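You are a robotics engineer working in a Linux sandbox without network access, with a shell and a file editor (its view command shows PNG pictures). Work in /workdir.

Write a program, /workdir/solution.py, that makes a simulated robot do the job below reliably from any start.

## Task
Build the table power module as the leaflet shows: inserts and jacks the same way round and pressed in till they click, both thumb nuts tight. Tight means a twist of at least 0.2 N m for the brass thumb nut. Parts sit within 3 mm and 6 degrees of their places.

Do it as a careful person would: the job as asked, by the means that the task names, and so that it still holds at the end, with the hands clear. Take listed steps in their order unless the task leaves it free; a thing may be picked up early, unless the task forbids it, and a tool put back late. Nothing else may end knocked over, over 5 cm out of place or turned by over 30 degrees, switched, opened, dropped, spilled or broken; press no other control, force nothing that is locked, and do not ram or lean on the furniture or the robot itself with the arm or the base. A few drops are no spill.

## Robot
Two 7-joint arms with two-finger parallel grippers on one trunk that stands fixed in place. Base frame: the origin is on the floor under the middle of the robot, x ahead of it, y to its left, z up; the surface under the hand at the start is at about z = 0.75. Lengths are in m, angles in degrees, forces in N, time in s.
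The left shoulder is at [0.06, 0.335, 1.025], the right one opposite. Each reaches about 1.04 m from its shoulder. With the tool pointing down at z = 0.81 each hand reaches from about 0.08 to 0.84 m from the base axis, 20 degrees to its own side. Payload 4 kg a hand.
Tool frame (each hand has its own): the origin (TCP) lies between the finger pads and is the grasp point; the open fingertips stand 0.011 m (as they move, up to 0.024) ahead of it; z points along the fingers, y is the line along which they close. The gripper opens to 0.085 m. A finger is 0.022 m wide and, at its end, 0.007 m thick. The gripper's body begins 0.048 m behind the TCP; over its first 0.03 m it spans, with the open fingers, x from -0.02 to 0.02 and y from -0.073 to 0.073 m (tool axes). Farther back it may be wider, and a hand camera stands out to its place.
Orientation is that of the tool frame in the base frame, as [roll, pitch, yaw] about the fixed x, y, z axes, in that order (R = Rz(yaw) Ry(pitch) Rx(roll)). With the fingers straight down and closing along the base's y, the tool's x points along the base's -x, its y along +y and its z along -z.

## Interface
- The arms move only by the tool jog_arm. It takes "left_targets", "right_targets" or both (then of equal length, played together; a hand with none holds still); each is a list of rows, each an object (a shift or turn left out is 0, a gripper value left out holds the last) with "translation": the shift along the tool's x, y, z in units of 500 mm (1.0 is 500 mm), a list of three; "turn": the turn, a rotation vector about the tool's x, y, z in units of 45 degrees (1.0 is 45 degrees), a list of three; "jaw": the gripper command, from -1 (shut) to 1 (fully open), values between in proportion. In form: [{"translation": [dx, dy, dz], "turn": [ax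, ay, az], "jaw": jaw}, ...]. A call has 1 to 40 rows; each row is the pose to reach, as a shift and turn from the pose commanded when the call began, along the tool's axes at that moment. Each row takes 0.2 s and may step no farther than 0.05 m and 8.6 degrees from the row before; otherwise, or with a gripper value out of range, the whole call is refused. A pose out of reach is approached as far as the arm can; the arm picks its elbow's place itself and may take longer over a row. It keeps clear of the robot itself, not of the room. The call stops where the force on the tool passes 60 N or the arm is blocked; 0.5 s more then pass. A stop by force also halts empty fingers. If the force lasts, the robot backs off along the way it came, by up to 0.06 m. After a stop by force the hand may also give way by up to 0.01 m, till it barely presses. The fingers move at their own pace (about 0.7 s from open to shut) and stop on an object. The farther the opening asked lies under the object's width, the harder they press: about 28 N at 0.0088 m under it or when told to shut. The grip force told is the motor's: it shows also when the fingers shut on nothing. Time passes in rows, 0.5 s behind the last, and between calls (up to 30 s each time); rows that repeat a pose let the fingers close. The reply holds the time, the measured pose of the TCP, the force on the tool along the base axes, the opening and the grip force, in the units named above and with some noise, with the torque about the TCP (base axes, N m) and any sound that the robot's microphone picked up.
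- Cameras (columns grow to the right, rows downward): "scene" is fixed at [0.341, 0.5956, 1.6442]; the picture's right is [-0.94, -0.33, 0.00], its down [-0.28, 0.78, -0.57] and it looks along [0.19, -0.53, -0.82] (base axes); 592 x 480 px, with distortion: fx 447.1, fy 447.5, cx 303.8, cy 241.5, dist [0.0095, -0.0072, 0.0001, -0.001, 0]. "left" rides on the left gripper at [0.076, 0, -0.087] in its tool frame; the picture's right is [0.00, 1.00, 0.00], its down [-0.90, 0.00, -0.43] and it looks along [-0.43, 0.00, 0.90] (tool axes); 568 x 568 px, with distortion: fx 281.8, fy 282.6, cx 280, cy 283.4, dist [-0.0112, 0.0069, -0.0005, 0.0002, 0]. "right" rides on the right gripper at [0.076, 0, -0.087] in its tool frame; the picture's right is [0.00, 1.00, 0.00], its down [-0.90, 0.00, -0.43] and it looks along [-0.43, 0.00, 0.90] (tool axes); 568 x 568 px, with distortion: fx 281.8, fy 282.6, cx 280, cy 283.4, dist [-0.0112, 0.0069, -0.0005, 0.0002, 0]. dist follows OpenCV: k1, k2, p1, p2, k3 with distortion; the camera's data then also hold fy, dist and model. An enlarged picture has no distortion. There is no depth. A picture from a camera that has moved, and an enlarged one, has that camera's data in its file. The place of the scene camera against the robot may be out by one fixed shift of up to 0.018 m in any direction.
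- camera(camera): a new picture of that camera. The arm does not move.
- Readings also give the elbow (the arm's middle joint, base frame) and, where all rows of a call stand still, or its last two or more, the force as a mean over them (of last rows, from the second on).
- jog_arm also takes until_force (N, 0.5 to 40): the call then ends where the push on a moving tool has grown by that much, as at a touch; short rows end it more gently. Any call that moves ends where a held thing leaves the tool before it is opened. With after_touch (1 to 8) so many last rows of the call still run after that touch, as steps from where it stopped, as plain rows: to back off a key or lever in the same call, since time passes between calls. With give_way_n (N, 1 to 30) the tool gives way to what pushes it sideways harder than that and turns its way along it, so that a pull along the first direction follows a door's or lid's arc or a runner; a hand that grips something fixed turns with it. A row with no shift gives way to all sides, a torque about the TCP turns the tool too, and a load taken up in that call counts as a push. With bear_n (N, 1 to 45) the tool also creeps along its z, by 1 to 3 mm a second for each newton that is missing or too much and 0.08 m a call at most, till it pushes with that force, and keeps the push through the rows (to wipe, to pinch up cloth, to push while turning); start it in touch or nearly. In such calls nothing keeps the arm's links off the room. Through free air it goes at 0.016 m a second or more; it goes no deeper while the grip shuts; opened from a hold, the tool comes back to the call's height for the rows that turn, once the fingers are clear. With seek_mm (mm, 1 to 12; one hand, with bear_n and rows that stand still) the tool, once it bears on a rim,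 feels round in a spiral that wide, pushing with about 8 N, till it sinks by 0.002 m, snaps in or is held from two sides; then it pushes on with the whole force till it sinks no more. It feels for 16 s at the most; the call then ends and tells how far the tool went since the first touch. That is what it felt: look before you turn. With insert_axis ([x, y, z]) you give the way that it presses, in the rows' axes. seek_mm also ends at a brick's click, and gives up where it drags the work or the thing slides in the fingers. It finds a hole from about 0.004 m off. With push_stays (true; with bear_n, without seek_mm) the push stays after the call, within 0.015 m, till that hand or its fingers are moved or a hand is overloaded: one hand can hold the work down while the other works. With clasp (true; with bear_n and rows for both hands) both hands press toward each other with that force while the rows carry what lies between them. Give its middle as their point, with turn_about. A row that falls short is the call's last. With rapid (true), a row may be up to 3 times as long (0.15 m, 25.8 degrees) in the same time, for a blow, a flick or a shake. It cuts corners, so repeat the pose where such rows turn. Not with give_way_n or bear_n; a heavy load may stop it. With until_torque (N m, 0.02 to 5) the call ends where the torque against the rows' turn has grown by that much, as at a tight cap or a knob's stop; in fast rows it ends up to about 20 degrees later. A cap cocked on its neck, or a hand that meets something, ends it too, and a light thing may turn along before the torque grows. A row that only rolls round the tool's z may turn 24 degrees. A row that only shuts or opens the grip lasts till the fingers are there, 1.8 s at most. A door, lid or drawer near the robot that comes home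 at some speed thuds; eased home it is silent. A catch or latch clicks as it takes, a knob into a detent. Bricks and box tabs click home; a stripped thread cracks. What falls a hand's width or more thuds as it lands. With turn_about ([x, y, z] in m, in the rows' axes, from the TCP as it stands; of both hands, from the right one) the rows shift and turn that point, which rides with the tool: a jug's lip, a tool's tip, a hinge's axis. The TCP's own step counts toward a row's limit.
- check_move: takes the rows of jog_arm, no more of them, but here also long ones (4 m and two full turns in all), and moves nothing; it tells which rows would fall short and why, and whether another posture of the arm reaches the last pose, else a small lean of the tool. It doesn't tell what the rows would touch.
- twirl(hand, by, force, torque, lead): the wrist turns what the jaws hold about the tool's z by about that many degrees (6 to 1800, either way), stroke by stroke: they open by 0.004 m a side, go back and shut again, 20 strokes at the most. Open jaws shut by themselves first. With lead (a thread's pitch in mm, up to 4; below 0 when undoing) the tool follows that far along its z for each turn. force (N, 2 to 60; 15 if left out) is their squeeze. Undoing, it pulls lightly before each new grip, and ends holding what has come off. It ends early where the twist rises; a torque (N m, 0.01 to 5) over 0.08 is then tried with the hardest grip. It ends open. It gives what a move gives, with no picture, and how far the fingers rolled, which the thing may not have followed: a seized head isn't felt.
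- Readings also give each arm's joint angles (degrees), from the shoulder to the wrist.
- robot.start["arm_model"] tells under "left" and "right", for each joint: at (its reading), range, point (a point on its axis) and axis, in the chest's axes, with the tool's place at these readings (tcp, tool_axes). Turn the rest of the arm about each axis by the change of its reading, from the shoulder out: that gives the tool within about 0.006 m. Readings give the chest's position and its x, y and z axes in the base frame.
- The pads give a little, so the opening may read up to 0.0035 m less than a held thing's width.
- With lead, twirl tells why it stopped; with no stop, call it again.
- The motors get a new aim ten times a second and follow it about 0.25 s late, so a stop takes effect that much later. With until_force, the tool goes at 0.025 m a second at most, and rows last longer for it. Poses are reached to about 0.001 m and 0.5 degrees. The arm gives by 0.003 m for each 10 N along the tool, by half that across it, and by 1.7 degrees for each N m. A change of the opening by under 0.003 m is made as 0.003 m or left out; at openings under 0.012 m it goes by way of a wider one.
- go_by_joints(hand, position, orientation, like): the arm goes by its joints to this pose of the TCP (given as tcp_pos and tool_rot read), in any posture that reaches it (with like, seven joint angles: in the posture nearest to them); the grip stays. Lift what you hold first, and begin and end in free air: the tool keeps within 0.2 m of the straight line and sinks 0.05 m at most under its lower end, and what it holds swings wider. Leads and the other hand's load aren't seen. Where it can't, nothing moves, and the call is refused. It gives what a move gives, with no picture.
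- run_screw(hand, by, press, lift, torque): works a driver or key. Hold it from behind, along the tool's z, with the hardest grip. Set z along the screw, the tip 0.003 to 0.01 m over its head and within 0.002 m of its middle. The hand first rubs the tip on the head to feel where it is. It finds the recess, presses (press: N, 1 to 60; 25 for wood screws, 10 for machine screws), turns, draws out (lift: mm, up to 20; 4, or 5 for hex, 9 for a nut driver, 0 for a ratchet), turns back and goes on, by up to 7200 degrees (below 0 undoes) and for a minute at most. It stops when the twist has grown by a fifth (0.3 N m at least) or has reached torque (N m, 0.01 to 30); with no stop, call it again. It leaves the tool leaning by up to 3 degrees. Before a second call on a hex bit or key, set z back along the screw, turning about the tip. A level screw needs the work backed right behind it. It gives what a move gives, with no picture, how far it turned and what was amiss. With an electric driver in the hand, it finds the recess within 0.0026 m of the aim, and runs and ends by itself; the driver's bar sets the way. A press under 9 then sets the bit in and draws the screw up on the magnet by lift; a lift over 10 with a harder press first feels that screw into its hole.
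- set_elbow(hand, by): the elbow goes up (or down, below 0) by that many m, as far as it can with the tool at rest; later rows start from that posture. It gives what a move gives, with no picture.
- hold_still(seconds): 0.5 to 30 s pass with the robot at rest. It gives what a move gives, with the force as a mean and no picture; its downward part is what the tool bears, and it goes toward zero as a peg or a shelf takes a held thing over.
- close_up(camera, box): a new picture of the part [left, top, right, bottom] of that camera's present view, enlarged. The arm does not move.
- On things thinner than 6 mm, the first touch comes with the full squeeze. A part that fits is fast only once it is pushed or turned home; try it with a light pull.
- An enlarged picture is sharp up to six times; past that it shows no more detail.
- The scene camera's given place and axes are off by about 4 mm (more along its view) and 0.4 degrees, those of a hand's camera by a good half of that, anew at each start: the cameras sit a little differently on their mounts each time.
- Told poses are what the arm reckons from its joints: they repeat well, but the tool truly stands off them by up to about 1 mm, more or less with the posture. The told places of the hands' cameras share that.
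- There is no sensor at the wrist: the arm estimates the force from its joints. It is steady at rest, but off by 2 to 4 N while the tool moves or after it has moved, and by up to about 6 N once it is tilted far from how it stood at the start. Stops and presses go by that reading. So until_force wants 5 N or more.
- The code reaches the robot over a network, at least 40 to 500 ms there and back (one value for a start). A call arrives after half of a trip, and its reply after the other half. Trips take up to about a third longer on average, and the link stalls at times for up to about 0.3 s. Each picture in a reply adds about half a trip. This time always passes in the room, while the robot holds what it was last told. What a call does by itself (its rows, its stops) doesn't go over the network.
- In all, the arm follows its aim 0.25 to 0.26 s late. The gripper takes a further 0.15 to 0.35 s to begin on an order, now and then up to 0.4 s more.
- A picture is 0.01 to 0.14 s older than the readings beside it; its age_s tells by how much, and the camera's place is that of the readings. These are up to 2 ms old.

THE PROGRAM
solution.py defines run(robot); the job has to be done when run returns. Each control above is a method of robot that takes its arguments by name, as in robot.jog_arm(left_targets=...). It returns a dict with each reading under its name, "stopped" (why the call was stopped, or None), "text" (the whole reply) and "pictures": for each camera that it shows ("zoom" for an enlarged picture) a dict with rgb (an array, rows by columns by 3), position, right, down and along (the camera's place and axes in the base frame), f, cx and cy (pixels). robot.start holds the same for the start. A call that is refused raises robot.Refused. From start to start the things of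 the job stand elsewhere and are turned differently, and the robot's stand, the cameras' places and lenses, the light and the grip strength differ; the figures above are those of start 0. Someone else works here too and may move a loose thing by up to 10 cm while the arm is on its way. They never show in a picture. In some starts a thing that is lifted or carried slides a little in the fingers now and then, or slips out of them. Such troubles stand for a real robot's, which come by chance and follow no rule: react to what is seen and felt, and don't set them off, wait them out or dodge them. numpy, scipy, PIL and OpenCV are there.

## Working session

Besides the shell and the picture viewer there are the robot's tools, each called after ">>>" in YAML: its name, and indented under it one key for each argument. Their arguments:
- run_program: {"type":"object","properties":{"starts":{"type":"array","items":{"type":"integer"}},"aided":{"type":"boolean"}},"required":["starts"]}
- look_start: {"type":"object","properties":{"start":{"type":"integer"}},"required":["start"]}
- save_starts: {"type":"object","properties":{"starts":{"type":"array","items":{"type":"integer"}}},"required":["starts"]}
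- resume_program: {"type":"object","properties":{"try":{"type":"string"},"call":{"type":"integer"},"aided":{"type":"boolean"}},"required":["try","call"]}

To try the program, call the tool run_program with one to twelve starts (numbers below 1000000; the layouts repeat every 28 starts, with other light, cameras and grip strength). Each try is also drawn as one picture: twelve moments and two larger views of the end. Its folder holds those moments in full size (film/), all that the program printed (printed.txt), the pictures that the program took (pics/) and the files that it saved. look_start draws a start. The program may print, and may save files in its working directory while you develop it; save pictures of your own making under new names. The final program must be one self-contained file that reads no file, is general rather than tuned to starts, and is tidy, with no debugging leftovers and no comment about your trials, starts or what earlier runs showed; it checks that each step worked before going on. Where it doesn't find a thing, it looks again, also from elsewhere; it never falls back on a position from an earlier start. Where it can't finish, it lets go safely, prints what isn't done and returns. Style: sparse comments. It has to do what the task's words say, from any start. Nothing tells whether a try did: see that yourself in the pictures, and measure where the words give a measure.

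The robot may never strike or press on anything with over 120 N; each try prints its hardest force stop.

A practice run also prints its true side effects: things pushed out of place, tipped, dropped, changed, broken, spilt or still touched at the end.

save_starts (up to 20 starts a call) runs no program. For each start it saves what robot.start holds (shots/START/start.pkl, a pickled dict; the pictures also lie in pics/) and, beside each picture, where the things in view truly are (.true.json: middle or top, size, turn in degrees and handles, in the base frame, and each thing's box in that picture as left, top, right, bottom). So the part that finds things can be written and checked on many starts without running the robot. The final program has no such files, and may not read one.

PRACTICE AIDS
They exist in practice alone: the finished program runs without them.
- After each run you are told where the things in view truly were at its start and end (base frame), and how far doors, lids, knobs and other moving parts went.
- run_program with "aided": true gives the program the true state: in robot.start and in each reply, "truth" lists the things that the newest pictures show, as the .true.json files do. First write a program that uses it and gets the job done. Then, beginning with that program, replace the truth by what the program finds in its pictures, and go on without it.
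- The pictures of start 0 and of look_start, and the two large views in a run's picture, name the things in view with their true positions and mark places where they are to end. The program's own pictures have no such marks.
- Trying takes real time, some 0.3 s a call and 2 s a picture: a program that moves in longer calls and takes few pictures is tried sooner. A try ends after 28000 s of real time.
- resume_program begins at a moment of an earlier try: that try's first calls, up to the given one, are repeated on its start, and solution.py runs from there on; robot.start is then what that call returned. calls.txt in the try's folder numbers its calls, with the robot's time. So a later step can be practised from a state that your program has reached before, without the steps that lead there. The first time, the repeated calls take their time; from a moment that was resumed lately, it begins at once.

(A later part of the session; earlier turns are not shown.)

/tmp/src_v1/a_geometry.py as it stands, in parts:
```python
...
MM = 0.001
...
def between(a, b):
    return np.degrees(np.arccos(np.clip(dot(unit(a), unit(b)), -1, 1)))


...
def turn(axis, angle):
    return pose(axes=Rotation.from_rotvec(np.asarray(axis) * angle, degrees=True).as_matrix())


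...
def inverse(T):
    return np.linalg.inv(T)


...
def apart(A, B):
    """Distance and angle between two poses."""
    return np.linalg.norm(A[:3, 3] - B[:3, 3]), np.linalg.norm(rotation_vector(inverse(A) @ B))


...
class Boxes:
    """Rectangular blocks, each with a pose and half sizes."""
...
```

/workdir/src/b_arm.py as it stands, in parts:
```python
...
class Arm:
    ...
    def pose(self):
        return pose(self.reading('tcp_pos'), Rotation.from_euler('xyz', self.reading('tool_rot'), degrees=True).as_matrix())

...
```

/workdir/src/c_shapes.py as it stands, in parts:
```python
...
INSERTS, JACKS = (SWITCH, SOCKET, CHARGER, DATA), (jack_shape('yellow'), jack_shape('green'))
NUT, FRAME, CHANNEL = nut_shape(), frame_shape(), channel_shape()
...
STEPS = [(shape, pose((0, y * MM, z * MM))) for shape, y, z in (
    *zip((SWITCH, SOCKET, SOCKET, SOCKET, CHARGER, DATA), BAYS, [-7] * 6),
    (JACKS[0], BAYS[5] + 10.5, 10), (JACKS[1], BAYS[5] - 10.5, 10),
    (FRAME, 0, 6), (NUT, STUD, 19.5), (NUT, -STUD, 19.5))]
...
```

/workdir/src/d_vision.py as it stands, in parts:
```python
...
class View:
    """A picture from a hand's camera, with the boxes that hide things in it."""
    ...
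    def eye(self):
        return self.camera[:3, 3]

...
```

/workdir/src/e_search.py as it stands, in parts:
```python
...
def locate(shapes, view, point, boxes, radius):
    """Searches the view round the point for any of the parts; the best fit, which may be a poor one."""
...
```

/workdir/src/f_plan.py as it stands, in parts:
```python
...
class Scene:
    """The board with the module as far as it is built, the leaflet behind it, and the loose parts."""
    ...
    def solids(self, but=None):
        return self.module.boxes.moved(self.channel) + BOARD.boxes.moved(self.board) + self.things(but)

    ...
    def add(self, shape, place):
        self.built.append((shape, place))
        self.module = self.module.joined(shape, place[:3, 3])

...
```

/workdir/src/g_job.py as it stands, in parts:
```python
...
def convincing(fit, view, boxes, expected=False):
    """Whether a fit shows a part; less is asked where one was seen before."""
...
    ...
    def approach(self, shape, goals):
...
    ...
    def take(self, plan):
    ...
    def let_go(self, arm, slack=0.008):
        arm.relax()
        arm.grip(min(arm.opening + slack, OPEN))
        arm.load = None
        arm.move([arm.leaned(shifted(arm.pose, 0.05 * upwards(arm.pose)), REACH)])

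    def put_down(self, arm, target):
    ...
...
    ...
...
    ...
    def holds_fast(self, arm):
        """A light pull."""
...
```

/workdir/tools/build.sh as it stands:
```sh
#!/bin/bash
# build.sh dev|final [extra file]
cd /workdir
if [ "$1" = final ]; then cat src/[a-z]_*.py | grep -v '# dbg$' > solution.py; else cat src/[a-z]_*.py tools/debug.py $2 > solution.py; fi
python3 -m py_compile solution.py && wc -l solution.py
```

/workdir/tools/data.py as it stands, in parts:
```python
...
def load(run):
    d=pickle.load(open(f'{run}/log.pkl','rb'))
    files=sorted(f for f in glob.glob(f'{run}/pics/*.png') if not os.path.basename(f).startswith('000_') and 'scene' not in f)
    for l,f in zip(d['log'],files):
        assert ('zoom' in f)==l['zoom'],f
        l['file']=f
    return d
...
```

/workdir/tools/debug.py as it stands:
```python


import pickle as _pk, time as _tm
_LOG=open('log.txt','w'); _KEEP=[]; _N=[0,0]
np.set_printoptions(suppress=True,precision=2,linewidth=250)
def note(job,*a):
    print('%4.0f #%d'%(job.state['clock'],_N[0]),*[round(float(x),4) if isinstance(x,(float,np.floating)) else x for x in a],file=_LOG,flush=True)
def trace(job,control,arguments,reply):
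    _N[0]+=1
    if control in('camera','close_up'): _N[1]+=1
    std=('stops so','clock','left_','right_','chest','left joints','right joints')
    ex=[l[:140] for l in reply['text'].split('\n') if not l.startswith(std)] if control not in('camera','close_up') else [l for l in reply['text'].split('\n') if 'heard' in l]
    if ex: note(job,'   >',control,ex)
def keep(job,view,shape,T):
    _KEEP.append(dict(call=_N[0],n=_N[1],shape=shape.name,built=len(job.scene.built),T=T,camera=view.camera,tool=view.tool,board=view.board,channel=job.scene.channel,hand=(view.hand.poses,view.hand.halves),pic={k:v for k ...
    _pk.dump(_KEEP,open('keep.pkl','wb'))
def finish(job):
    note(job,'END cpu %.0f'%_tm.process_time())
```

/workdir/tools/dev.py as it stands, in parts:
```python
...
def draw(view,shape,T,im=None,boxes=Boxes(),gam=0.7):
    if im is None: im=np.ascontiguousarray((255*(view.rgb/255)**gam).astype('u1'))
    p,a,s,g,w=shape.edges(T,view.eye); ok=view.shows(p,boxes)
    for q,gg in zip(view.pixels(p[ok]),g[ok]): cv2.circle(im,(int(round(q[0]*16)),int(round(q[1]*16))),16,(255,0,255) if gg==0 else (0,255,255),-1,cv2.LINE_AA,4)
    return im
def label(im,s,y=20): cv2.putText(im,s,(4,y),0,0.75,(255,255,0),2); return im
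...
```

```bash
            T = earlier.pose if expected else find_frame(view, scene.channel[:3, 3], boxes).pose
            fit = rested(refine(FRAME, T, [view], FRAME_PLAY, T[:3, :3], boxes=boxes), [view], scene.solids())
            note(self, 'frame', fit.pose[:3, 3] / MM, rotation_vector(fit.pose), round(fit.body, 2), round(fit.evidence))  # dbg
            keep(self, view, FRAME, fit.pose)  # dbg
            if convincing(fit, view, boxes, expected):
                scene.loose.append(Part([(0, FRAME, fit.pose)], earlier.looks + 1 if expected else 0))
                return scene.loose[-1]
        return None

    def observe(self, arm, view, focus=None, margin=0.12):
        """Brings the loose parts up to date from the view; returns the focus as it is now seen."""
        scene = self.scene
        around, reach = (focus.position, 0.17) if focus else (view.eye, 0.5)
        for part in list(scene.loose):
            share = cover(view, part.shape, part.pose, scene.solids(part))
            if part is focus or (share is not None and share < 0.3):
                scene.loose.remove(part)
                note(self, 'gone', part.shape.name, share) if part is not focus else 0  # dbg
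        if focus and focus.shape is FRAME:
            focus = self.examine_frame(view, focus)
        elif focus:
            focus = self.examine(arm, view, focus.shape.colour, focus.position, focus)
        if reach > 0.3 and self.lacking(FRAME):
            self.examine_frame(view)
        cell = 3 * MM
        points = grid(around * (1, 1, 0) + TABLE * Z, int(reach / cell), cell)
        near = np.all(np.abs(apply(inverse(scene.board), points))[..., :2] < BOARD.half[:2] + margin, -1)
        for colour in filter(self.wanted, COLOURS):
            shape = self.wanted(colour)[0]
            for point in patches(view, shape, points, near, cell, scene.explained(shape)):
                point = view.onto(point, BOARD_TOP + shape.half.min())
                known = scene.things().grown(4 * MM).hide(point[None], view.eye)[0]
                tried = any(other == colour and np.linalg.norm(point - p) < 0.025 for other, p in self.dismissed)
                if not (known or tried or self.examine(arm, view, colour, point)):
                    self.dismissed.append((colour, point))
        return focus

    def look_out(self, arm, x, y, margin=0.12):
        place = self.scene.board[:3, 3] * (1, 1, 0) + (x, y * arm.side, 1.12)
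        arm.travel(arm.leaned(facing_down(place, lean=9)), OPEN)
        view, self.dismissed = self.picture(arm), []
        self.observe(arm, view, margin=margin)
        return view

    def candidates(self, shape):
        """The loose parts that are of that kind or, failing those, may be."""
        return [part for part in self.scene.loose if part.shape is shape] \
            or [part for part in self.scene.loose if part.belief(shape) >= -CERTAIN]

    def lacking(self, shape):
        """Whether fewer parts of that size are known than are still to be fitted."""
        return sum(np.all(part.shape.half == shape.half) for part in self.scene.loose) \
            < sum(np.all(other.half == shape.half) for other, _ in self.steps)

    def find(self, shape):
        """The candidates for a step; looks round, ever more widely, while a part is missing."""
        arms = sorted(self.arms, key=lambda arm: arm.parked)
        for (x, y), arm in itertools.product(LOOKOUTS, arms):
            if self.candidates(shape) and (self.searched or not self.lacking(shape)):
                break
            view = self.look_out(arm, x, y, 0.12 if (x, y) in LOOKOUTS[:2] else 0.25)
            if shape in INSERTS and self.wanted('grey') and (x, y) == LOOKOUTS[1]:
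                # A grey insert that lies on the channel does not stand out by its colour.
                for along in (0, 0.05, 0.1, 0.15):
                    point = self.scene.channel[:3, 3] + (0, (along + 0.02) * arm.side, 0.02)
                    if self.lacking(shape):
                        self.examine(arm, view, 'grey', point, radius=0.04)
        self.searched = True
        if not self.candidates(shape):
            raise Missing(f'the {shape.name} was not found')
        return self.candidates(shape)

    def other_view(self, part):
        """An arm and a pose from which to see the part, with the camera far from where it is now."""
        options, obstacles = [], self.scene.obstacles()
        for arm, yaw, back in itertools.product(self.arms, range(45, 316, 45), (0, 0.06, 0.12)):
            T = arm.leaned(facing_down(part.position + (-back, 0, 0.15), yaw))
            if np.isfinite(arm.strain(T)) and hand_boxes(OPEN).moved(T).clearance(obstacles) > 0.01:
                away = min(np.linalg.norm((T - arm.pose)[:3, 0]), 1.5) * (not arm.parked)
                options.append((away - between(T[:3, 2], -Z) / 20 - arm.strain(T) - 30 * back, arm, T))
        if not options:
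            raise Trouble(f'the {part.shape.name} is out of reach')
        return max(options, key=lambda o: o[0])[1:]


# ---------------------------------------------------------------- the job

STROKE, PITCH = 300, 1 * MM
NUT_OPEN = 0.032


def feed(shape):
    """How far above its place a part meets the rim that it has to pass, and where it comes to rest unpressed."""
    return {FRAME: (0.028, 0), NUT: (0.016, 0.006)}.get(shape, (0.026 if shape in INSERTS else 0.016, 0.002))


def rolling(first, last, sink=(0.0, 0.0)):
    """Rows that roll the tool about its axis while it goes along that."""
    shares = np.linspace(0, 1, int(abs(last - first) / 23.5) + 2)[1:]
    return [{'turn': [0, 0, (first + share * (last - first)) / 45],
             'translation': [0, 0, (sink[0] + share * (sink[1] - sink[0])) / 0.5]} for share in shares]


class Job(Watcher):
    offered = False

    def choose(self, shape, goals):
        """The part to deal with next and the best move for it, if there is one."""
        scene, parts = self.scene, self.find(shape)
        for part in scene.on_module():
            return part, next_move(scene, self.arms, part, goals if part in parts else None)
        plans = [plan for plan in (next_move(scene, self.arms, part, goals) for part in parts) if plan]
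        if not plans and parts[0].looks:
            others = sorted(scene.loose, key=lambda part: part.boxes.clearance(parts[0].boxes))
            others = [part for part in others if part not in parts and part.boxes.clearance(parts[0].boxes) < 0.06]
            plans = itertools.islice(filter(None, (next_move(scene, self.arms, part, None) for part in others)), 1)
        plan = min(plans, key=lambda plan: plan.cost, default=None)
        return plan.part if plan else parts[0], plan

    def approach(self, shape, goals):
        """Brings a hand over a part and returns a plan that was made from a close look at it."""
        fresh = None
        for _ in range(9):
            part, plan = self.choose(shape, goals)
            if plan and not (part.shape in INSERTS and not part.sure and part.looks == 1):
                arm, tool = plan.arm, part.pose @ plan.grasp
                hover = arm.leaned(shifted(tool, 0.10 * upwards(tool)))
                if part is fresh and np.all(np.array(apart(arm.pose, hover)) < (0.03, 25)):
                    note(self, 'plan', part.shape.name, arm.name, 'final' if plan.final else plan.target[:3, 3] / MM, 'tilts %.0f %.0f' % tuple(between((T @ plan.grasp)[:3, 2], -Z) for T in (part.pose, plan.target)), 'cost %.1f' % plan.cost, plan.opening - plan.width, arm.joints(tool)[0].round())  # dbg
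                    return plan
            else:
                note(self, 'other view', part.shape.name, plan is not None)  # dbg
                arm, hover = self.other_view(part)
            arm.travel(hover, max(0.05, plan.opening) if plan else OPEN)
            fresh = self.observe(arm, self.picture(arm), part)
        raise Trouble(f'no way was found to take the {shape.name}')

    def take(self, plan):
        arm, part = plan.arm, plan.part
        tool = part.pose @ plan.grasp
        way = upwards(tool)
        arm.move([shifted(tool, (LIFT + 0.01) * way)], plan.opening)
        self.scene.loose.remove(part)
        if not arm.creep([shifted(tool, LIFT * way), tool]):
            raise Trouble(f'the fingers met something beside the {part.shape.name}')
        tool = arm.pose
        arm.grip(0)
        note(self, 'grip', arm.opening, plan.width, (inverse(part.pose @ plan.grasp) @ arm.pose)[:3, 3] / MM, arm.reading('grip_force'))  # dbg
        if not -0.004 < arm.opening - plan.width < 0.003:
            self.let_go(arm, 0.012)
            raise Trouble(f'the {part.shape.name} was missed')
        held = inverse(plan.grasp)
        held[[0, 2], 3] = (inverse(tool) @ part.pose)[[0, 2], 3]
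        arm.load, arm.width = Part([(0, part.shape, held)]), arm.opening

    def carry(self, arm, tool):
        """Takes the load to a place over that pose of the tool."""
        arm.travel(arm.leaned(shifted(tool, max(CARRY - tool[2, 3], 0.06) * Z)))
        arm.check_load()

    def let_go(self, arm, slack=0.008):
        arm.relax()
        arm.grip(min(arm.opening + slack, OPEN))
        arm.load = None
        arm.move([arm.leaned(shifted(arm.pose, 0.05 * upwards(arm.pose)), REACH)])

    def put_down(self, arm, target):
        tool = target @ inverse(arm.load.pose)
        self.carry(arm, tool)
        arm.move([shifted(tool, 0.03 * Z)])
        arm.creep([shifted(tool, -0.5 * MM * Z)], limit=6, step=0.004)
        arm.check_load()
        placed = arm.pose @ arm.load.pose
        note(self, 'put', placed[:3, 3] / MM, (placed - target)[:3, 3] / MM, arm.force)  # dbg
        self.let_go(arm, 0.012)
        return placed

    def measure_load(self, arm, views):
        """Fits the load, taking it to have slid in the fingers only where the pictures clearly say so."""
        shape, axes, expected = arm.load.shape, arm.pose[:3, :3], arm.pose @ arm.load.pose
        firm = refine(shape, expected, views, (0.0007, 0.001, 0.0007, 0.01, 0.02, 0.02), axes)
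        starts = [shifted(turned(expected, turn(axes[:, 1], pitch)), slide * axes[:, 2])
                  for pitch, slide in ((0, 0), (10, 0.002), (-10, 0.002), (0, 0.005))]
        slid = best(refine(shape, T, views, (0.01, 0.001, 0.01, 0.01, 20, 0.02), axes, (5, 3, 2, 1.3, 0.8, 0.6))
                    for T in starts)
        for f in (firm, slid):  # dbg
            note(self, 'held', axes.T @ (f.pose - expected)[:3, 3] / MM, axes.T @ rotation_vector(f.pose @ inverse(expected)), 'body %.2f mark %.2f ev %.0f' % (f.body, f.mark, f.evidence))  # dbg
        fit = slid if slid.evidence > 1.12 * firm.evidence + 2 else firm
        keep(self, views[-1], shape, fit.pose)  # dbg
        if fit.evidence > 10:
            arm.load.pose = inverse(arm.pose) @ fit.pose
        if fit.evidence <= 10 or apart(fit.pose, expected)[1] > 14:
            raise Trouble(f'the {shape.name} has shifted in the fingers')
        others = [] if shape in (NUT, FRAME) else QUARTERS
        if any(Fit(shape, fit.pose @ quarter, views).evidence > fit.evidence + 8 for quarter in others):
            raise Trouble(f'the {shape.name} is the wrong way round in the hand')

    def aim(self, arm, place):
        """Looks at the load and at the module; returns the pose of the tool that puts the load in its place."""
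        scene, load = self.scene, arm.load
        self.carry(arm, scene.channel @ place @ inverse(load.pose))
        view, middle = self.picture(arm), (arm.pose @ load.pose)[:3, 3]
        if load.shape is FRAME:
            return self.sight_frame(arm, view) @ place @ inverse(load.pose)
        views = [view, self.close_up(arm, view, (scene.channel @ place)[:3, 3], 0.15)]
        self.measure_load(arm, [self.close_up(arm, view, middle, 2.2 * np.linalg.norm(load.shape.half) + 0.01)])
        channel = self.register(views, load.shape.boxes.moved(arm.pose @ load.pose).grown(2 * MM))
        keep(self, views[1], scene.module, channel)  # dbg
        return channel @ place @ inverse(load.pose)

    def sight_frame(self, arm, own_view):
        """The hand's own camera cannot see the frame's ends, so the other hand's camera helps."""
        helper, expected = self.arms[arm.side > 0], arm.pose @ arm.load.pose
        end = expected[:3, 3] + STUD * MM * helper.side * Y
        place = end * (1, 1, 0) + (-0.03, 0.11 * helper.side, 0.96)
        helper.travel(helper.leaned(facing_down(place, 180 + 90 * helper.side)), OPEN)
        view = self.picture(helper)
        views = [view, self.close_up(helper, view, end - 0.02 * Z, 0.16)]
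        self.park(helper)
        frame = FRAME.boxes.moved(expected).grown(4 * MM)
        hand = hand_boxes(arm.opening).moved(arm.pose).grown(5 * MM)
        theirs, own = self.register(views, frame + hand), self.register([own_view], frame)
        for view in views:
            view.camera, view.hand = own @ inverse(theirs) @ view.camera, view.hand + hand
        self.measure_load(arm, [own_view] + views)
        return own

    def lower(self, arm, place):
        """Feeds the load over the rim, down to where it catches; returns the tool's pose for its place."""
        rim, catch = feed(arm.load.shape)
        for _ in range(3):
            tool = self.aim(arm, place)
            arm.move([shifted(tool, (rim + 0.007) * Z)])
            arm.creep([shifted(tool, (rim + 0.005) * Z), shifted(tool, (catch - MM) * Z)], step=0.0025)
            note(self, 'lowered', (arm.pose - tool)[:3, 3] / MM, rotation_vector(arm.pose @ inverse(tool)), arm.force)  # dbg
            arm.check_load()
            if arm.pose[2, 3] - tool[2, 3] > catch + 0.004:
                arm.bear(10, 5, seek_mm=4)
                note(self, 'sought', (arm.pose - tool)[:3, 3] / MM, arm.force)  # dbg
                arm.relax()
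                arm.check_load()
            if arm.pose[2, 3] - tool[2, 3] < catch + 0.004:
                return tool
        raise Trouble(f'the {arm.load.shape.name} does not go on')

    def press(self, arm, forces):
        """Pushes down harder and harder until there is a click."""
        clicks = self.clicks
        for force in forces:
            if self.clicks == clicks:
                arm.bear(force, 8)
                note(self, 'pressed', arm.pose[:3, 3] / MM, arm.force, self.clicks - clicks)  # dbg
        arm.relax()
        return self.clicks > clicks

    def holds_fast(self, arm):
        """A light pull."""
        before = arm.pose[2, 3]
        arm.rise(0.005)
        fast = arm.pose[2, 3] - before < 0.0015
        note(self, 'pull', (arm.pose[2, 3] - before) / MM, arm.force)  # dbg
        arm.rise(-0.005)
        return fast

    def bring(self, shape, place):
        """Takes a part to its place, if need be by way of a rest, and lets go; tells whether it is known to be fast."""
        yaws = {FRAME: (0, 180), NUT: range(0, 360, 30)}.get(shape, (0,))
        for _ in range(7):
            channel = self.scene.channel
            plan = self.approach(shape, np.array([channel @ place @ turn(Z, yaw) for yaw in yaws]))
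            arm, snaps = plan.arm, shape not in (FRAME, NUT)
            self.take(plan)
            if plan.final:
                fast = snaps and apart(plan.part.pose, plan.target)[0] < 0.004 and self.holds_fast(arm)
                if not fast:
                    self.offered = True
                    self.lower(arm, inverse(channel) @ plan.target)
                    fast = snaps and self.press(arm, (28, 36))
                self.let_go(arm, 0.007)
                return fast
            placed = self.put_down(arm, plan.target)
            self.scene.loose.append(plan.part.moved(placed @ inverse(plan.part.pose)))
        raise Trouble(f'the {shape.name} could not be turned the right way')

    def inspect(self, arm, shape, place):
        """Looks at a place; the part's pose and its height above the place, or None if it does not sit there."""
        scene, catch = self.scene, feed(shape)[1]
        goal = scene.channel @ place
        arm.travel(arm.leaned(facing_down(goal[:3, 3] + (-0.02, 0, 0.09 + 0.8 * shape.half.max()))), 0.06)
        view = self.picture(arm)
        ends = (STUD * MM, -STUD * MM) if shape is FRAME else (0,)
        views = [view] + [self.close_up(arm, view, apply(goal, end * Y), 0.1) for end in ends]
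        goal = self.register(views, shape.boxes.moved(shifted(goal, catch / 2 * Z)).grown(catch / 2 + 2 * MM)) @ place
        boxes = scene.module.boxes.moved(goal @ inverse(place)).grown(-MM)
        fit = best(refine(shape, shifted(goal, height * Z), views, (2e-4, 2e-4, 0.01, 0.3, 0.3, 0.3), boxes=boxes)
                   for height in np.arange(0, catch + MM, 0.002))
        offset = apply(inverse(goal) @ fit.pose, np.outer(ends, Y)) - np.outer(ends, Y)
        note(self, 'inspect', shape.name, offset.ravel() / MM, 'body %.2f mark %.2f ev %.0f' % (fit.body, fit.mark, fit.evidence), cover(views[1], shape, fit.pose, boxes))  # dbg
        keep(self, views[1], shape, fit.pose)  # dbg
        seen = convincing(fit, view, boxes, True) if shape is NUT else fit.body > 0.5 and fit.mark > 0.5
        return (fit.pose, offset[0, 2]) if seen and np.all(np.abs(offset - catch / 2 * Z) < catch / 2 * Z + 0.0025) else None

    def secure(self, shape, place):
        """Checks a part that was left at its place and makes it fast; tells whether it now is."""
        middle = (self.scene.channel @ place)[:3, 3]
        arm = min(self.arms, key=lambda arm: np.linalg.norm(middle - arm.shoulder) + 0.02 * arm.parked)
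        sitting = self.inspect(arm, shape, place)
        if sitting is None:
            self.offered = False
            return False
        if shape is FRAME:
            return True
        if shape is NUT:
            tight = self.screw_down(arm, *sitting)
            sitting = self.inspect(arm, shape, place)
            return tight and sitting is not None and sitting[1] < 0.002
        if self.push_home(arm, shape, sitting[0]):
            return True
        self.scene.loose.append(Part([(0, shape, sitting[0])]))
        self.offered = False
        return False

    def push_home(self, arm, shape, T):
        """Presses on the part's top with the fingertips, on an insert to either side of a rocker."""
        opening = 0.03 if shape in INSERTS else 0.0
        tool = arm.leaned(facing_down(T[:3, 3] + (shape.half[2] + tip_ahead(opening)) * Z))
        arm.travel(shifted(tool, 0.015 * Z), opening)
        arm.creep([shifted(tool, -MM * Z)], step=0.0025)
        clicked = self.press(arm, (32, 44))
        arm.move([arm.leaned(shifted(arm.pose, 0.05 * Z), REACH)])
        return clicked

    def screw_down(self, arm, T, height):
        """Turns the nut in strokes, the hand following its thread; tells whether it got tight."""
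        tool = arm.leaned(facing_down(T[:3, 3] + (tip_ahead(0.026) - 0.005) * Z), REACH - 0.005)
        tool = arm.with_roll(tool[:3, 3], tool[:3, 2], -STROKE / 2 * arm.side)
        arm.travel(arm.leaned(shifted(tool, 0.025 * Z), REACH), NUT_OPEN)
        if not arm.creep([tool]):
            raise Trouble('the fingers met something beside the thumb nut')
        lead, tight = PITCH * STROKE / 360, False
        for stroke in range(max(int(height / lead), 0) + 5):
            arm.grip(0)
            if abs(arm.opening - 0.0255) > 0.002:
                self.let_go(arm, 0.006)
                raise Trouble('the thumb nut was missed on its stud')
            left = height - stroke * lead
            sink = float(np.clip(left, 0, lead))
            arm.jog(rolling(0, STROKE - 10, (MM, sink + MM)))
            note(self, 'stroke', stroke, (arm.pose - T)[:3, 3] / MM, arm.reading('joint angles')[6], arm.opening, arm.force, arm.reading('torque'), round(arm.elbow_swing()))  # dbg
            if left < lead:
                tight = self.resists(arm)
            else:
                arm.jog(rolling(0, 10) * 2)
                arm.grip(NUT_OPEN)
            if tight:
                break
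            arm.jog([{'translation': [0, 0, -0.01 / 0.5]}] + rolling(0, -STROKE, (-0.01, -0.01))
                    + rolling(-STROKE, -STROKE, (-MM, -MM)) * 2)
        arm.move([arm.leaned(shifted(arm.pose, 0.05 * Z), REACH)])
        return tight

    def resists(self, arm):
        """Twists on in small steps, then opens; tells whether the twist stood well above that of the open hand."""
        twists = []
        for _ in range(5):
            arm.jog(rolling(0, 2) * 3)
            twists.append(arm.reading('torque')[2])
        arm.jog([{}] * 3, NUT_OPEN)
        note(self, 'twists', np.array(twists), arm.reading('torque')[2])  # dbg
        return np.sort(twists)[-2] - arm.reading('torque')[2] > 0.25

    def free_hands(self):
        """Puts down what a hand still holds and lifts the hands off the work."""
        for arm in self.arms:
            try:
                arm.relax()
                if arm.load is not None:
                    arm.grip(0)
                    arm.check_load()
                    part = arm.load.moved(np.eye(4)).moved(np.eye(4))
                    held = arm.pose @ arm.load.pose
                    tools = rest_poses(self.scene, part, levelled(part.shape, held)[2, :3]) @ inverse(arm.load.pose)
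                    placed = self.put_down(arm, tools[np.argmin(arm.strain(tools) + arm.detour(tools))] @ arm.load.pose)
                    self.scene.loose.append(Part([(0, part.shape, placed)]))
            except Trouble as trouble:
                print(f'While freeing the {arm.name} hand: {trouble}')
                note(self, 'FREE', trouble)  # dbg
            if arm.pose[2, 3] < CARRY - 0.01 or arm.load is not None:
                self.let_go(arm, 0.007)

    def step(self, shape, place):
        """Fits one part, trying again after a trouble."""
        self.offered, patience = False, 8
        while patience > 0:
            try:
                if self.offered and self.secure(shape, place):
                    return
                if not self.offered and (self.bring(shape, place) or self.secure(shape, place)):
                    return
                patience -= 1
            except Trouble as trouble:
                print(f'Trying again: {trouble}')
                note(self, 'TROUBLE', trouble)  # dbg
                patience -= 4 if isinstance(trouble, Missing) else 1
                self.free_hands()
                if isinstance(trouble, Lost):
                    self.scene.channel = self.find_channel()[0]
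            self.searched = False
        raise Trouble(f'the {shape.name} could not be fitted')

    def work(self):
        channel, views = self.find_channel()
        self.scene = Scene(channel)
        for arm, view in zip(self.arms, views):
            self.calibrate(arm, view)
            self.look_out(arm, *LOOKOUTS[0])
        while self.steps:
            self.step(*self.steps[0])
            note(self, 'DONE', self.steps[0][0].name)  # dbg
            self.scene.add(*self.steps.pop(0))


def run(robot):
    job = Job(robot)
    for stage in (job.work, job.free_hands, *(functools.partial(job.park, arm) for arm in job.arms)):
        try:
            stage()
        except Trouble as trouble:
            print(f'Stopped: {trouble}')
    print('Not done: ' + ', '.join(shape.name for shape, _ in job.steps) if job.steps else 'The module is built.')
    finish(job)  # dbg
EOF
python3 - <<'EOF'
p='/workdir/src/g_job.py'; s=open(p).read()
s=s.replace('''class Lost(Trouble):
    """The module is not where it was."""
''','''class Lost(Trouble):
    """The module is not where it was."""


class Missing(Trouble):
    """A part was not seen from anywhere."""
''')
s=s.replace("LOOKOUTS = (","COLOURS = ('red', 'blue', 'yellow', 'green', 'grey')\nLOOKOUTS = (")
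s=s.replace('''                    part = arm.load.moved(np.eye(4)).moved(np.eye(4))
                    held = arm.pose @ arm.load.pose
                    tools = rest_poses(self.scene, part, levelled(part.shape, held)[2, :3]) @ inverse(arm.load.pose)
                    placed = self.put_down(arm, tools[np.argmin(arm.strain(tools) + arm.detour(tools))] @ arm.load.pose)
                    self.scene.loose.append(Part([(0, part.shape, placed)]))
''','''                    self.set_aside(arm)
''')
s=s.replace('''    def free_hands(self):
''','''    def set_aside(self, arm):
        part = Part([(0, arm.load.shape, arm.pose @ arm.load.pose)])
        targets = rest_poses(self.scene, part, levelled(part.shape, part.pose)[2, :3])
        if not len(targets):
            raise Trouble(f'there is no free place for the {part.shape.name}')
        tools = targets @ inverse(arm.load.pose)
        placed = self.put_down(arm, targets[np.argmin(arm.strain(tools) + arm.detour(tools))])
        self.scene.loose.append(Part([(0, part.shape, placed)]))
        self.offered = False

    def free_hands(self):
''')
open(p,'w').write(s)

p='/workdir/src/b_arm.py'; s=open(p).read()
s=s.replace("self.parked, self.load, self.idle = False, None, 0.0","self.parked, self.load, self.width, self.idle = False, None, 0.0, 0.0")
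s=s.replace('''    def bear(self''','''    def check_load(self):
        if self.opening < self.width - 0.005:
            name, self.load = self.load.shape.name, None
            raise Trouble(f'the {name} slipped out')

    def bear(self''')
s=s.replace('''    def by_joints(self, T):
''','''    def by_joints(self, T):
        self.parked = False
''')
open(p,'w').write(s)
p='/workdir/src/d_vision.py'; s=open(p).read()
s=s.replace("def calibrate(views, channel, board, boxes=Boxes()):","def find_mount(views, channel, board):")
s=s.replace('"""Finds how the camera sits on its mount from views of the channel and the board taken from several sides."""','"""How the camera sits on its mount and where the channel is, from views taken from several sides."""')
s=s.replace("edges = find_edges(view, shape, poses[i], reach * MM, boxes)\n            if edges is not None:\n                block = np.zeros((len(edges['offset']), 12))\n                block[:, :6]","edges = find_edges(view, shape, poses[i], reach * MM)\n            if edges is not None:\n                part = np.zeros((len(edges['offset']), 12))\n                part[:, :6]")
s=s.replace("                block[:, 6 + 3 * i","                part[:, 6 + 3 * i").replace("rows.append(block)","rows.append(part)")
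s=s.replace("return mount, poses[0], poses[1]","return mount, poses[0]")
open(p,'w').write(s)
EOF
tools/build.sh dev; cat /tmp/t7.py | head -30; free -m
```

```text
1763 solution.py
exec(open('/workdir/tools/dev.py').read())
M=pickle.load(open('/tmp/mounts.pkl','rb'))
ims=[]
for r in sorted(glob.glob('runs/014_*')):
    d=load(r); C=truepose([t for t in d['truth'] if 'channel' in t['name']][0]); B=shifted(C,[-0.01,0,-0.042])
    V=[mkview(l) for l in d['log'] if l['tag']=='survey']
    t=time.time(); b=find_board(V); c=refine(CHANNEL,b@pose((0.01,0,0.042)),V,LEVEL,reaches=(8,5,3,2))
    print(r,(b-B)[:3,3]/MM,rotation_vector(b),(c.pose-C)[:3,3]/MM,round(c.body,2),round(time.time()-t,1))
    V=[mkview(l,M[r,l['arm']]) for l in d['log'] if l['tag']=='survey']
    boxes=CHANNEL.boxes.moved(C)
    t=time.time(); f=find_frame(V,C[:3,3]-0.05*X,boxes.grown(0.002)); tr=[t for t in d['truth'] if 'frame' in t['name']][0]
    print('  frame',f.pose[:3,3]/MM,rotation_vector(f.pose),'%.2f %.0f'%(f.body,f.evidence),tr['centre'],tr['yaw'],tr['tilt'],round(time.time()-t,1))
    leaf=block((0,0,155),(30,440,330)).moved(C@pose((0.165,0,-0.046))@turn(Y,30))
    known=(boxes+FRAME.boxes.moved(f.pose)).grown(0.004)+leaf
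    cell=0.003; P=grid(np.array([B[0,3],B[1,3],TABLE]),177,cell)[81:-81]
    for v in V:
        im=np.ascontiguousarray((255*(v.rgb/255)**.7).astype('u1')); t=time.time()
        for s,col in ((SWITCH,(255,0,0)),(SOCKET,(255,255,255)),(CHARGER,(0,200,255)),(JACKS[0],(255,255,0)),(JACKS[1],(0,255,0))):
            for p in patches(v,s,P,cell,known): cv2.circle(im,tuple(int(x) for x in v.pixels(p)),14,col,2)
        ims.append(label(im[:420],'%.1f'%(time.time()-t)))
cv2.imwrite('view/a.png',np.vstack([np.hstack(ims[i:i+2]) for i in range(0,12,2)])[:,:,::-1][::1])
im=cv2.imread('view/a.png'); h=len(im)//2; cv2.imwrite('view/a.png',cv2.resize(np.hstack([im[:h],im[h:]]),None,fx=.75,fy=.75,interpolation=cv2.INTER_AREA))
               total        used        free      shared  buff/cache   available
Mem:            3984         228        3849          13          61        3755
Swap:              0           0           0
```

```bash
cd /workdir && python3 - <<'EOF'
p='/workdir/src/g_job.py'; s=open(p).read()
old=s[s.index("        yaws = {FRAME: (0, 180), NUT"):s.index("            placed = self.put_down(arm, plan.target)")]
new='''        yaws, snaps = {FRAME: (0, 180), NUT: range(0, 360, 30)}.get(shape, (0,)), shape not in (FRAME, NUT)
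        for _ in range(7):
            channel = self.scene.channel
            plan = self.approach(shape, np.array([channel @ place @ turn(Z, yaw) for yaw in yaws]))
            arm = plan.arm
            self.take(plan)
            if shape is not FRAME and apart(plan.part.pose, channel @ place)[0] < 0.008 and self.holds_fast(arm):
                self.offered = True
                self.let_go(arm, 0.007)
                return snaps
            if plan.final:
                self.offered = True
                self.lower(arm, inverse(channel) @ plan.target)
                clicked = snaps and self.press(arm, (28, 36))
                self.let_go(arm, 0.007)
                return clicked
'''
s=s.replace(old,new)
open(p,'w').write(s)
EOF
tools/build.sh dev; cat > /tmp/t8.py <<'EOF'
exec(open('/workdir/tools/dev.py').read())
import pickle,resource
K=pickle.load(open('runs/015_start196/keep.pkl','rb'))
print(len(K),[ (k['n'],k['shape']) for k in K[:12]])
print(sorted(os.listdir('runs/015_start196/pics'))[:14])
EOF
python3 /tmp/t8.py; cat tools/data.py
```

```text
1765 solution.py
46 [(9, 'face frame'), (10, 'switch insert'), (11, 'charger insert'), (12, 'data insert'), (13, 'data insert'), (14, 'data insert'), (15, 'thumb nut'), (23, 'data insert'), (24, 'yellow jack'), (25, 'thumb nut'), (26, 'green jack'), (28, 'switch insert')]
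['000_left.json', '000_left.png', '000_right.json', '000_right.png', '000_scene.json', '000_scene.png', '005_left.json', '005_left.png', '006_right.json', '006_right.png', '010_left.json', '010_left.png', '011_zoom.json', '011_zoom.png']
import pickle,glob,cv2,numpy as np,os
def load(run):
    d=pickle.load(open(f'{run}/log.pkl','rb'))
    files=sorted(f for f in glob.glob(f'{run}/pics/*.png') if not os.path.basename(f).startswith('000_') and 'scene' not in f)
    for l,f in zip(d['log'],files):
        assert ('zoom' in f)==l['zoom'],f
        l['file']=f
    return d
def pic(l): return dict(l['pic'],rgb=cv2.imread(l['file'])[:,:,::-1].copy())
def sheet(ims,cols,size,out):
    ims=[cv2.resize(np.ascontiguousarray(i),(size,size),interpolation=cv2.INTER_AREA) for i in ims]
    ims+=[0*ims[0]]*(-len(ims)%cols)
    cv2.imwrite(out,np.vstack([np.hstack(ims[i:i+cols]) for i in range(0,len(ims),cols)])[:,:,::-1])
```

```bash
cd /workdir && cat >> tools/dev.py <<'EOF'
def runfolder(r): return sorted(glob.glob(f'/workdir/runs/{r}*'))[-1] if not os.path.isdir(r) else r
def kept(r):
    r=runfolder(r); K=pickle.load(open(r+'/keep.pkl','rb'))
    files=sorted((f for f in glob.glob(f'{r}/pics/*.png') if not os.path.basename(f).startswith('000_') and 'scene' not in f),key=lambda f:int(os.path.basename(f).split('_')[0]))
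    js={f:json.load(open(f[:-3]+'json')) for f in files}
    for k in K:
        m=[f for f in files if np.allclose(js[f]['position'],k['pic']['position'],atol=2e-4) and abs(js[f]['cx']-k['pic']['cx'])<0.6 and abs(js[f]['cy']-k['pic']['cy'])<0.6 and abs(js[f]['f']-k['pic']['f'])<0.6 and np.allclose(js[f]['along'],k['pic']['along'],atol=2e-4)]
        k['file']=m[0] if m else None
    return K
def kview(k):
    v=View(dict(k['pic'],rgb=cv2.imread(k['file'])[:,:,::-1].copy()),k['tool'],0.05,np.eye(4),k['board']); v.camera=k['camera']; v.hand=Boxes(*k['hand']); return v
import json
BYNAME={s.name:s for s in (*INSERTS,*JACKS,NUT,FRAME,CHANNEL)}
def kscene(k):
    sc=Scene(k['channel'])
    for s,p in STEPS[:k['built']]: sc.add(s,p)
    return sc
def kdraw(k):
    v=kview(k); s=kscene(k).module if k['shape']=='channel' else BYNAME[k['shape']]
    return label(draw(v,s,k['T']),'#%d %s'%(k['call'],k['shape']))
EOF
cat > /tmp/t8.py <<'EOF'
exec(open('/workdir/tools/dev.py').read())
import resource
K=kept('015_start196')
for k in K[1:11]+K[20:26]:
    if k['shape']=='channel': continue
    v=kview(k); sc=kscene(k); col=BYNAME[k['shape']].colour
    t=time.time(); f=locate([s for s in (*INSERTS,*JACKS,NUT) if s.colour==col],v,k['T'][:3,3],sc.solids(),0.022)
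    print(k['call'],f.shape.name,f.pose[:3,3]/MM,round(between(f.pose[:3,2],Z)),'%.2f %.2f %.0f'%(f.body,f.mark,f.evidence),convincing(f,v,sc.solids()),round(time.time()-t,1))
print(resource.getrusage(0).ru_maxrss/1e3)
EOF
python3 /tmp/t8.py
```

```text
17 switch insert [698.62 120.82 777.  ] 0 0.99 0.98 251 True 0.8
18 charger insert [530.9  447.18 777.  ] 0 0.94 0.97 163 True 0.4
19 socket insert [523.17 315.99 777.  ] 0 0.89 0.98 185 True 0.8
20 socket insert [632.23 376.19 777.  ] 0 0.80 0.99 178 True 0.7
21 socket insert [763.37 310.28 775.3 ] 13 0.87 0.98 173 True 0.7
22 thumb nut [461.   384.85 765.5 ] 0 0.80 0.93 68 True 1.2
35 data insert [ 673.37 -275.13  777.  ] 0 0.99 0.97 215 True 0.7
36 yellow jack [ 630.24 -346.51  765.3 ] 90 0.90 0.00 47 True 0.9
37 thumb nut [ 606.66 -191.07  765.5 ] 0 0.68 0.68 50 True 3.6
38 green jack [ 496.75 -264.84  765.3 ] 90 0.82 0.00 38 True 0.5
101 charger insert [644.   673.25 790.88] 163 0.65 0.00 49 False 2.9
102 socket insert [730.91 665.42 817.59] 135 0.55 0.00 30 False 5.3
103 socket insert [594.62 677.74 780.52] 80 0.61 0.00 39 False 4.7
107 socket insert [ 605.02 -549.04  789.73] 86 0.36 0.00 -7 False 3.7
108 socket insert [ 673.23 -612.72  758.19] 51 0.45 0.00 9 False 3.3
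129 socket insert [ 609.08 -546.13  796.33] 81 0.37 0.00 -5 False 3.5
261.06
```

>>> run_program:
  starts: [224,225,226,227,228,229]

```text
start 224: the program ran to its end; ended at 1512 s after 692 calls; force stops 0; side effects: none; picture: runs/016_start224/film.png
truly, at the start (base frame, m): face frame middle [0.492, 0.05, 0.764], turned -90.0 degrees; switch insert middle [0.698, 0.12, 0.777], turned -63.0 degrees; socket insert middle [0.632, 0.375, 0.777], turned -59.0 degrees; socket insert middle [0.763, 0.309, 0.775], turned -55.0 degrees; socket insert middle [0.523, 0.315, 0.777], turned -121.0 degrees; charger insert middle [0.531, 0.446, 0.777], turned 119.0 degrees; data insert middle [0.674, -0.275, 0.777], turned 29.0 degrees; yellow data jack middle [0.631, -0.346, 0.765], turned -116.0 degrees; green data jack middle [0.497, -0.265, 0.765], turned -60.0 degrees; brass thumb nut middle [0.461, 0.384, 0.765], turned -110.0 degrees; brass thumb nut middle [0.607, -0.191, 0.765], turned -131.0 degrees; power module channel middle [0.607, 0.059, 0.791], turned -90.0 degrees; green work board middle [0.597, 0.05, 0.754], turned -90.0 degrees
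truly, at the end (base frame, m): face frame middle [0.604, 0.047, 0.802], turned -91.0 degrees; switch insert middle [0.607, 0.167, 0.789], turned -91.0 degrees; socket insert middle [0.606, 0.119, 0.789], turned -91.0 degrees; socket insert middle [0.605, 0.023, 0.789], turned -91.0 degrees; socket insert middle [0.605, 0.071, 0.789], turned -91.0 degrees; data insert middle [0.603, -0.072, 0.79], turned -91.0 degrees; yellow data jack middle [0.603, -0.062, 0.808], turned -90.0 degrees; green data jack middle [0.603, -0.083, 0.808], turned -91.0 degrees; brass thumb nut middle [0.607, 0.211, 0.815], turned 170.0 degrees; brass thumb nut middle [0.602, -0.117, 0.815], turned 180.0 degrees; wireless charging pad middle [0.61, -0.575, 0.755], turned -90.0 degrees; mobile phone middle [0.6, -0.715, 0.754], turned -6.0 degrees
Trying again: the fingers met something beside the socket insert
Trying again: the fingers met something beside the thumb nut
Stopped: the thumb nut could not be fitted
Not done: thumb nut

start 225: the program ran to its end; ended at 1876 s after 1087 calls; force stops 0; side effects: none; picture: runs/016_start225/film.png
truly, at the start (base frame, m): face frame middle [0.555, -0.088, 0.764], turned -93.0 degrees; switch insert middle [0.768, -0.059, 0.777], turned 24.0 degrees; socket insert middle [0.482, 0.174, 0.775], turned 7.0 degrees; socket insert middle [0.734, 0.34, 0.777], turned -70.0 degrees; socket insert middle [0.621, 0.313, 0.777], turned -144.0 degrees; charger insert middle [0.526, 0.286, 0.777], turned 116.0 degrees; data insert middle [0.532, -0.369, 0.777], turned -155.0 degrees; yellow data jack middle [0.776, -0.167, 0.765], turned -48.0 degrees; green data jack middle [0.735, -0.181, 0.765], turned -96.0 degrees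; brass thumb nut middle [0.759, 0.279, 0.765], turned 64.0 degrees; brass thumb nut middle [0.697, -0.458, 0.761], turned -69.0 degrees; power module channel middle [0.657, -0.041, 0.791], turned -90.0 degrees; green work board middle [0.647, -0.05, 0.754], turned -90.0 degrees
truly, at the end (base frame, m): face frame middle [0.659, -0.049, 0.802], turned -90.0 degrees; switch insert middle [0.658, 0.071, 0.789], turned -90.0 degrees; socket insert middle [0.66, -0.073, 0.789], turned -89.0 degrees; socket insert middle [0.659, 0.023, 0.789], turned -90.0 degrees; socket insert middle [0.659, -0.025, 0.789], turned -90.0 degrees; charger insert middle [0.66, -0.121, 0.789], turned -90.0 degrees; data insert middle [0.661, -0.169, 0.789], turned -90.0 degrees; yellow data jack middle [0.661, -0.159, 0.806], turned -90.0 degrees; green data jack middle [0.661, -0.18, 0.806], turned -90.0 degrees; brass thumb nut middle [0.658, 0.115, 0.816], turned 117.0 degrees; brass thumb nut middle [0.432, 0.139, 0.757], turned 16.0 degrees; wireless charging pad middle [0.66, -0.675, 0.755], turned -90.0 degrees
Trying again: the green jack slipped out
Trying again: no way was found to take the green jack
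Trying again: no way was found to take the green jack
Trying again: no way was found to take the green jack
Trying again: no way was found to take the green jack
Trying again: no way was found to take the thumb nut
Trying again: no way was found to take the thumb nut
Trying again: no way was found to take the thumb nut
Trying again: no way was found to take the thumb nut
Trying again: no way was found to take the thumb nut
Trying again: no way was found to take the thumb nut
Trying again: no way was found to take the thumb nut
Trying again: no way was found to take the thumb nut
Stopped: the thumb nut could not be fitted
Not done: thumb nut

start 226: the program ran to its end; ended at 865 s after 456 calls; force stops 0; side effects: none; picture: runs/016_start226/film.png
truly, at the start (base frame, m): face frame middle [0.458, 0.157, 0.764], turned -108.0 degrees; switch insert middle [0.641, -0.186, 0.777], turned 77.0 degrees; socket insert middle [0.695, 0.201, 0.777], turned 78.0 degrees; socket insert middle [0.537, 0.498, 0.777], turned -62.0 degrees; socket insert middle [0.456, 0.448, 0.777], turned 69.0 degrees; charger insert middle [0.711, 0.453, 0.777], turned -66.0 degrees; data insert middle [0.625, -0.268, 0.777], turned 39.0 degrees; yellow data jack middle [0.498, -0.068, 0.765], turned 57.0 degrees; green data jack middle [0.528, -0.151, 0.765], turned -127.0 degrees; brass thumb nut middle [0.596, 0.424, 0.765], turned -14.0 degrees; brass thumb nut middle [0.506, -0.297, 0.765], turned 54.0 degrees; power module channel middle [0.607, 0.109, 0.791], turned -90.0 degrees; green work board middle [0.597, 0.1, 0.754], turned -90.0 degrees; power module leaflet middle [0.857, 0.1, 0.883], turned -90.0 degrees
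truly, at the end (base frame, m): face frame middle [0.607, 0.1, 0.802], turned -89.0 degrees; switch insert middle [0.606, 0.22, 0.789], turned -90.0 degrees; socket insert middle [0.606, 0.172, 0.789], turned -89.0 degrees; socket insert middle [0.607, 0.124, 0.789], turned -90.0 degrees; socket insert middle [0.607, 0.076, 0.789], turned -90.0 degrees; charger insert middle [0.607, 0.028, 0.789], turned -90.0 degrees; data insert middle [0.608, -0.02, 0.79], turned -90.0 degrees; yellow data jack middle [0.608, -0.009, 0.808], turned -89.0 degrees; green data jack middle [0.608, -0.03, 0.808], turned -90.0 degrees; brass thumb nut middle [0.606, 0.264, 0.815], turned -48.0 degrees; brass thumb nut middle [0.608, -0.064, 0.815], turned 26.0 degrees; wireless charging pad middle [0.61, -0.525, 0.755], turned -90.0 degrees; mobile phone middle [0.6, -0.665, 0.754], turned -6.0 degrees
Trying again: the left arm fell short
While freeing the left hand: the left arm fell short
The module is built.

start 227: the program ran to its end; ended at 1099 s after 690 calls; force stops 0; side effects: none; picture: runs/016_start227/film.png
truly, at the start (base frame, m): face frame middle [0.459, 0.094, 0.764], turned 105.0 degrees; switch insert middle [0.704, -0.076, 0.777], turned 102.0 degrees; socket insert middle [0.717, 0.06, 0.777], turned 19.0 degrees; socket insert middle [0.594, 0.259, 0.777], turned 82.0 degrees; socket insert middle [0.729, 0.349, 0.777], turned -145.0 degrees; charger insert middle [0.637, 0.322, 0.777], turned -83.0 degrees; data insert middle [0.431, -0.341, 0.775], turned 100.0 degrees; yellow data jack middle [0.548, -0.208, 0.765], turned 148.0 degrees; green data jack middle [0.509, -0.369, 0.765], turned -174.0 degrees; brass thumb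 nut middle [0.432, 0.312, 0.761], turned 154.0 degrees; brass thumb nut middle [0.527, -0.137, 0.765], turned -17.0 degrees; power module channel middle [0.607, 0.009, 0.791], turned -90.0 degrees; green work board middle [0.597, 0.0, 0.754], turned -90.0 degrees; power module leaflet middle [0.857, 0.0, 0.883], turned -90.0 degrees
truly, at the end (base frame, m): face frame middle [0.459, 0.094, 0.764], turned 105.0 degrees; switch insert middle [0.608, 0.12, 0.789], turned -90.0 degrees; socket insert middle [0.607, -0.024, 0.789], turned -90.0 degrees; socket insert middle [0.607, 0.024, 0.789], turned -90.0 degrees; socket insert middle [0.608, 0.072, 0.789], turned -90.0 degrees; charger insert middle [0.607, -0.072, 0.789], turned -90.0 degrees; yellow data jack middle [0.333, 0.07, 0.764], turned 120.0 degrees; green data jack middle [0.509, -0.369, 0.765], turned -173.0 degrees; brass thumb nut middle [0.433, 0.312, 0.761], turned 154.0 degrees; brass thumb nut middle [0.527, -0.137, 0.765], turned -17.0 degrees; tea towel middle [0.696, 0.715, 0.753], its own corners [[0.57, 0.815, 0.751], [0.569, 0.809, 0.753], [0.577, 0.81, 0.754], [0.58, 0.813, 0.757]], 26% lying open
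Trying again: no way was found to take the yellow jack
Trying again: no way was found to take the yellow jack
Trying again: no way was found to take the yellow jack
Trying again: no way was found to take the yellow jack
Trying again: no way was found to take the yellow jack
Trying again: no way was found to take the yellow jack
Trying again: no way was found to take the yellow jack
Trying again: no way was found to take the yellow jack
Stopped: the yellow jack could not be fitted
Not done: yellow jack, green jack, face frame, thumb nut, thumb nut

start 228: the program ran to its end; ended at 1854 s after 880 calls; force stops 0; side effects: none; picture: runs/016_start228/film.png
truly, at the start (base frame, m): face frame middle [0.492, -0.05, 0.764], turned -90.0 degrees; switch insert middle [0.453, -0.309, 0.777], turned -101.0 degrees; socket insert middle [0.696, -0.052, 0.777], turned 10.0 degrees; socket insert middle [0.668, 0.338, 0.777], turned 6.0 degrees; socket insert middle [0.463, 0.264, 0.777], turned 140.0 degrees; charger insert middle [0.582, 0.295, 0.777], turned -170.0 degrees; data insert middle [0.552, -0.362, 0.777], turned -56.0 degrees; yellow data jack middle [0.692, -0.45, 0.765], turned -88.0 degrees; green data jack middle [0.431, -0.143, 0.762], turned -180.0 degrees; brass thumb nut middle [0.516, 0.17, 0.765], turned -124.0 degrees; brass thumb nut middle [0.692, -0.379, 0.765], turned 156.0 degrees; power module channel middle [0.607, -0.041, 0.791], turned -90.0 degrees; green work board middle [0.597, -0.05, 0.754], turned -90.0 degrees
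truly, at the end (base frame, m): face frame middle [0.492, -0.05, 0.764], turned -90.0 degrees; switch insert middle [0.607, 0.07, 0.789], turned -90.0 degrees; socket insert middle [0.607, -0.074, 0.789], turned -90.0 degrees; socket insert middle [0.607, 0.022, 0.789], turned -90.0 degrees; socket insert middle [0.607, -0.026, 0.789], turned -90.0 degrees; charger insert middle [0.607, -0.122, 0.789], turned -90.0 degrees; data insert middle [0.607, -0.17, 0.789], turned -90.0 degrees; yellow data jack middle [0.382, -0.07, 0.764], turned 151.0 degrees; green data jack middle [0.431, -0.143, 0.762], turned -180.0 degrees; brass thumb nut middle [0.516, 0.17, 0.765], turned -124.0 degrees; brass thumb nut middle [0.692, -0.379, 0.765], turned 156.0 degrees; tea towel middle [0.696, 0.665, 0.753], its own corners [[0.57, 0.765, 0.751], [0.569, 0.759, 0.753], [0.577, 0.76, 0.754], [0.58, 0.763, 0.757]], 26% lying open
Trying again: the left arm was stopped: stopped in row 3 (left hand): the held thing left the tool; the commanded pose is now the measured one
While freeing the left hand: the yellow jack slipped out
Trying again: no way was found to take the yellow jack
Trying again: no way was found to take the yellow jack
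Trying again: no way was found to take the yellow jack
Trying again: no way was found to take the yellow jack
Trying again: no way was found to take the yellow jack
Trying again: no way was found to take the yellow jack
Trying again: no way was found to take the yellow jack
Stopped: the yellow jack could not be fitted
Not done: yellow jack, green jack, face frame, thumb nut, thumb nut

start 229: the program ran to its end; ended at 1680 s after 745 calls; force stops 0; side effects: none; picture: runs/016_start229/film.png
truly, at the start (base frame, m): face frame middle [0.491, 0.182, 0.764], turned -102.0 degrees; switch insert middle [0.81, -0.118, 0.776], turned 133.0 degrees; socket insert middle [0.765, 0.385, 0.777], turned 115.0 degrees; socket insert middle [0.761, 0.193, 0.777], turned 51.0 degrees; socket insert middle [0.578, 0.56, 0.775], turned -151.0 degrees; charger insert middle [0.496, 0.483, 0.777], turned -56.0 degrees; data insert middle [0.533, -0.063, 0.777], turned -18.0 degrees; yellow data jack middle [0.555, -0.247, 0.765], turned -81.0 degrees; green data jack middle [0.483, -0.097, 0.763], turned -180.0 degrees; brass thumb nut middle [0.789, 0.503, 0.765], turned 74.0 degrees; brass thumb nut middle [0.623, -0.24, 0.765], turned 151.0 degrees; power module channel middle [0.657, 0.159, 0.791], turned -90.0 degrees; green work board middle [0.647, 0.15, 0.754], turned -90.0 degrees
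truly, at the end (base frame, m): face frame middle [0.657, 0.132, 0.802], turned -93.0 degrees; switch insert middle [0.663, 0.253, 0.789], turned -93.0 degrees; socket insert middle [0.658, 0.157, 0.789], turned -92.0 degrees; socket insert middle [0.656, 0.109, 0.789], turned -93.0 degrees; socket insert middle [0.66, 0.205, 0.789], turned -93.0 degrees; charger insert middle [0.654, 0.061, 0.789], turned -93.0 degrees; data insert middle [0.652, 0.013, 0.789], turned -93.0 degrees; yellow data jack middle [0.652, 0.023, 0.806], turned -93.0 degrees; green data jack middle [0.651, 0.002, 0.806], turned -93.0 degrees; brass thumb nut middle [0.665, 0.296, 0.815], turned 26.0 degrees; brass thumb nut middle [0.65, -0.031, 0.815], turned 87.0 degrees; mobile phone middle [0.65, -0.615, 0.754], turned -6.0 degrees; wireless charging pad middle [0.66, -0.475, 0.755], turned -90.0 degrees
Trying again: the right arm fell short
While freeing the right hand: the right arm fell short
Trying again: no way was found to take the thumb nut
Trying again: no way was found to take the thumb nut
Trying again: no way was found to take the thumb nut
Trying again: the thumb nut was missed
Trying again: no way was found to take the thumb nut
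Trying again: no way was found to take the thumb nut
Trying again: no way was found to take the thumb nut
Stopped: the thumb nut could not be fitted
Not done: thumb nut
```

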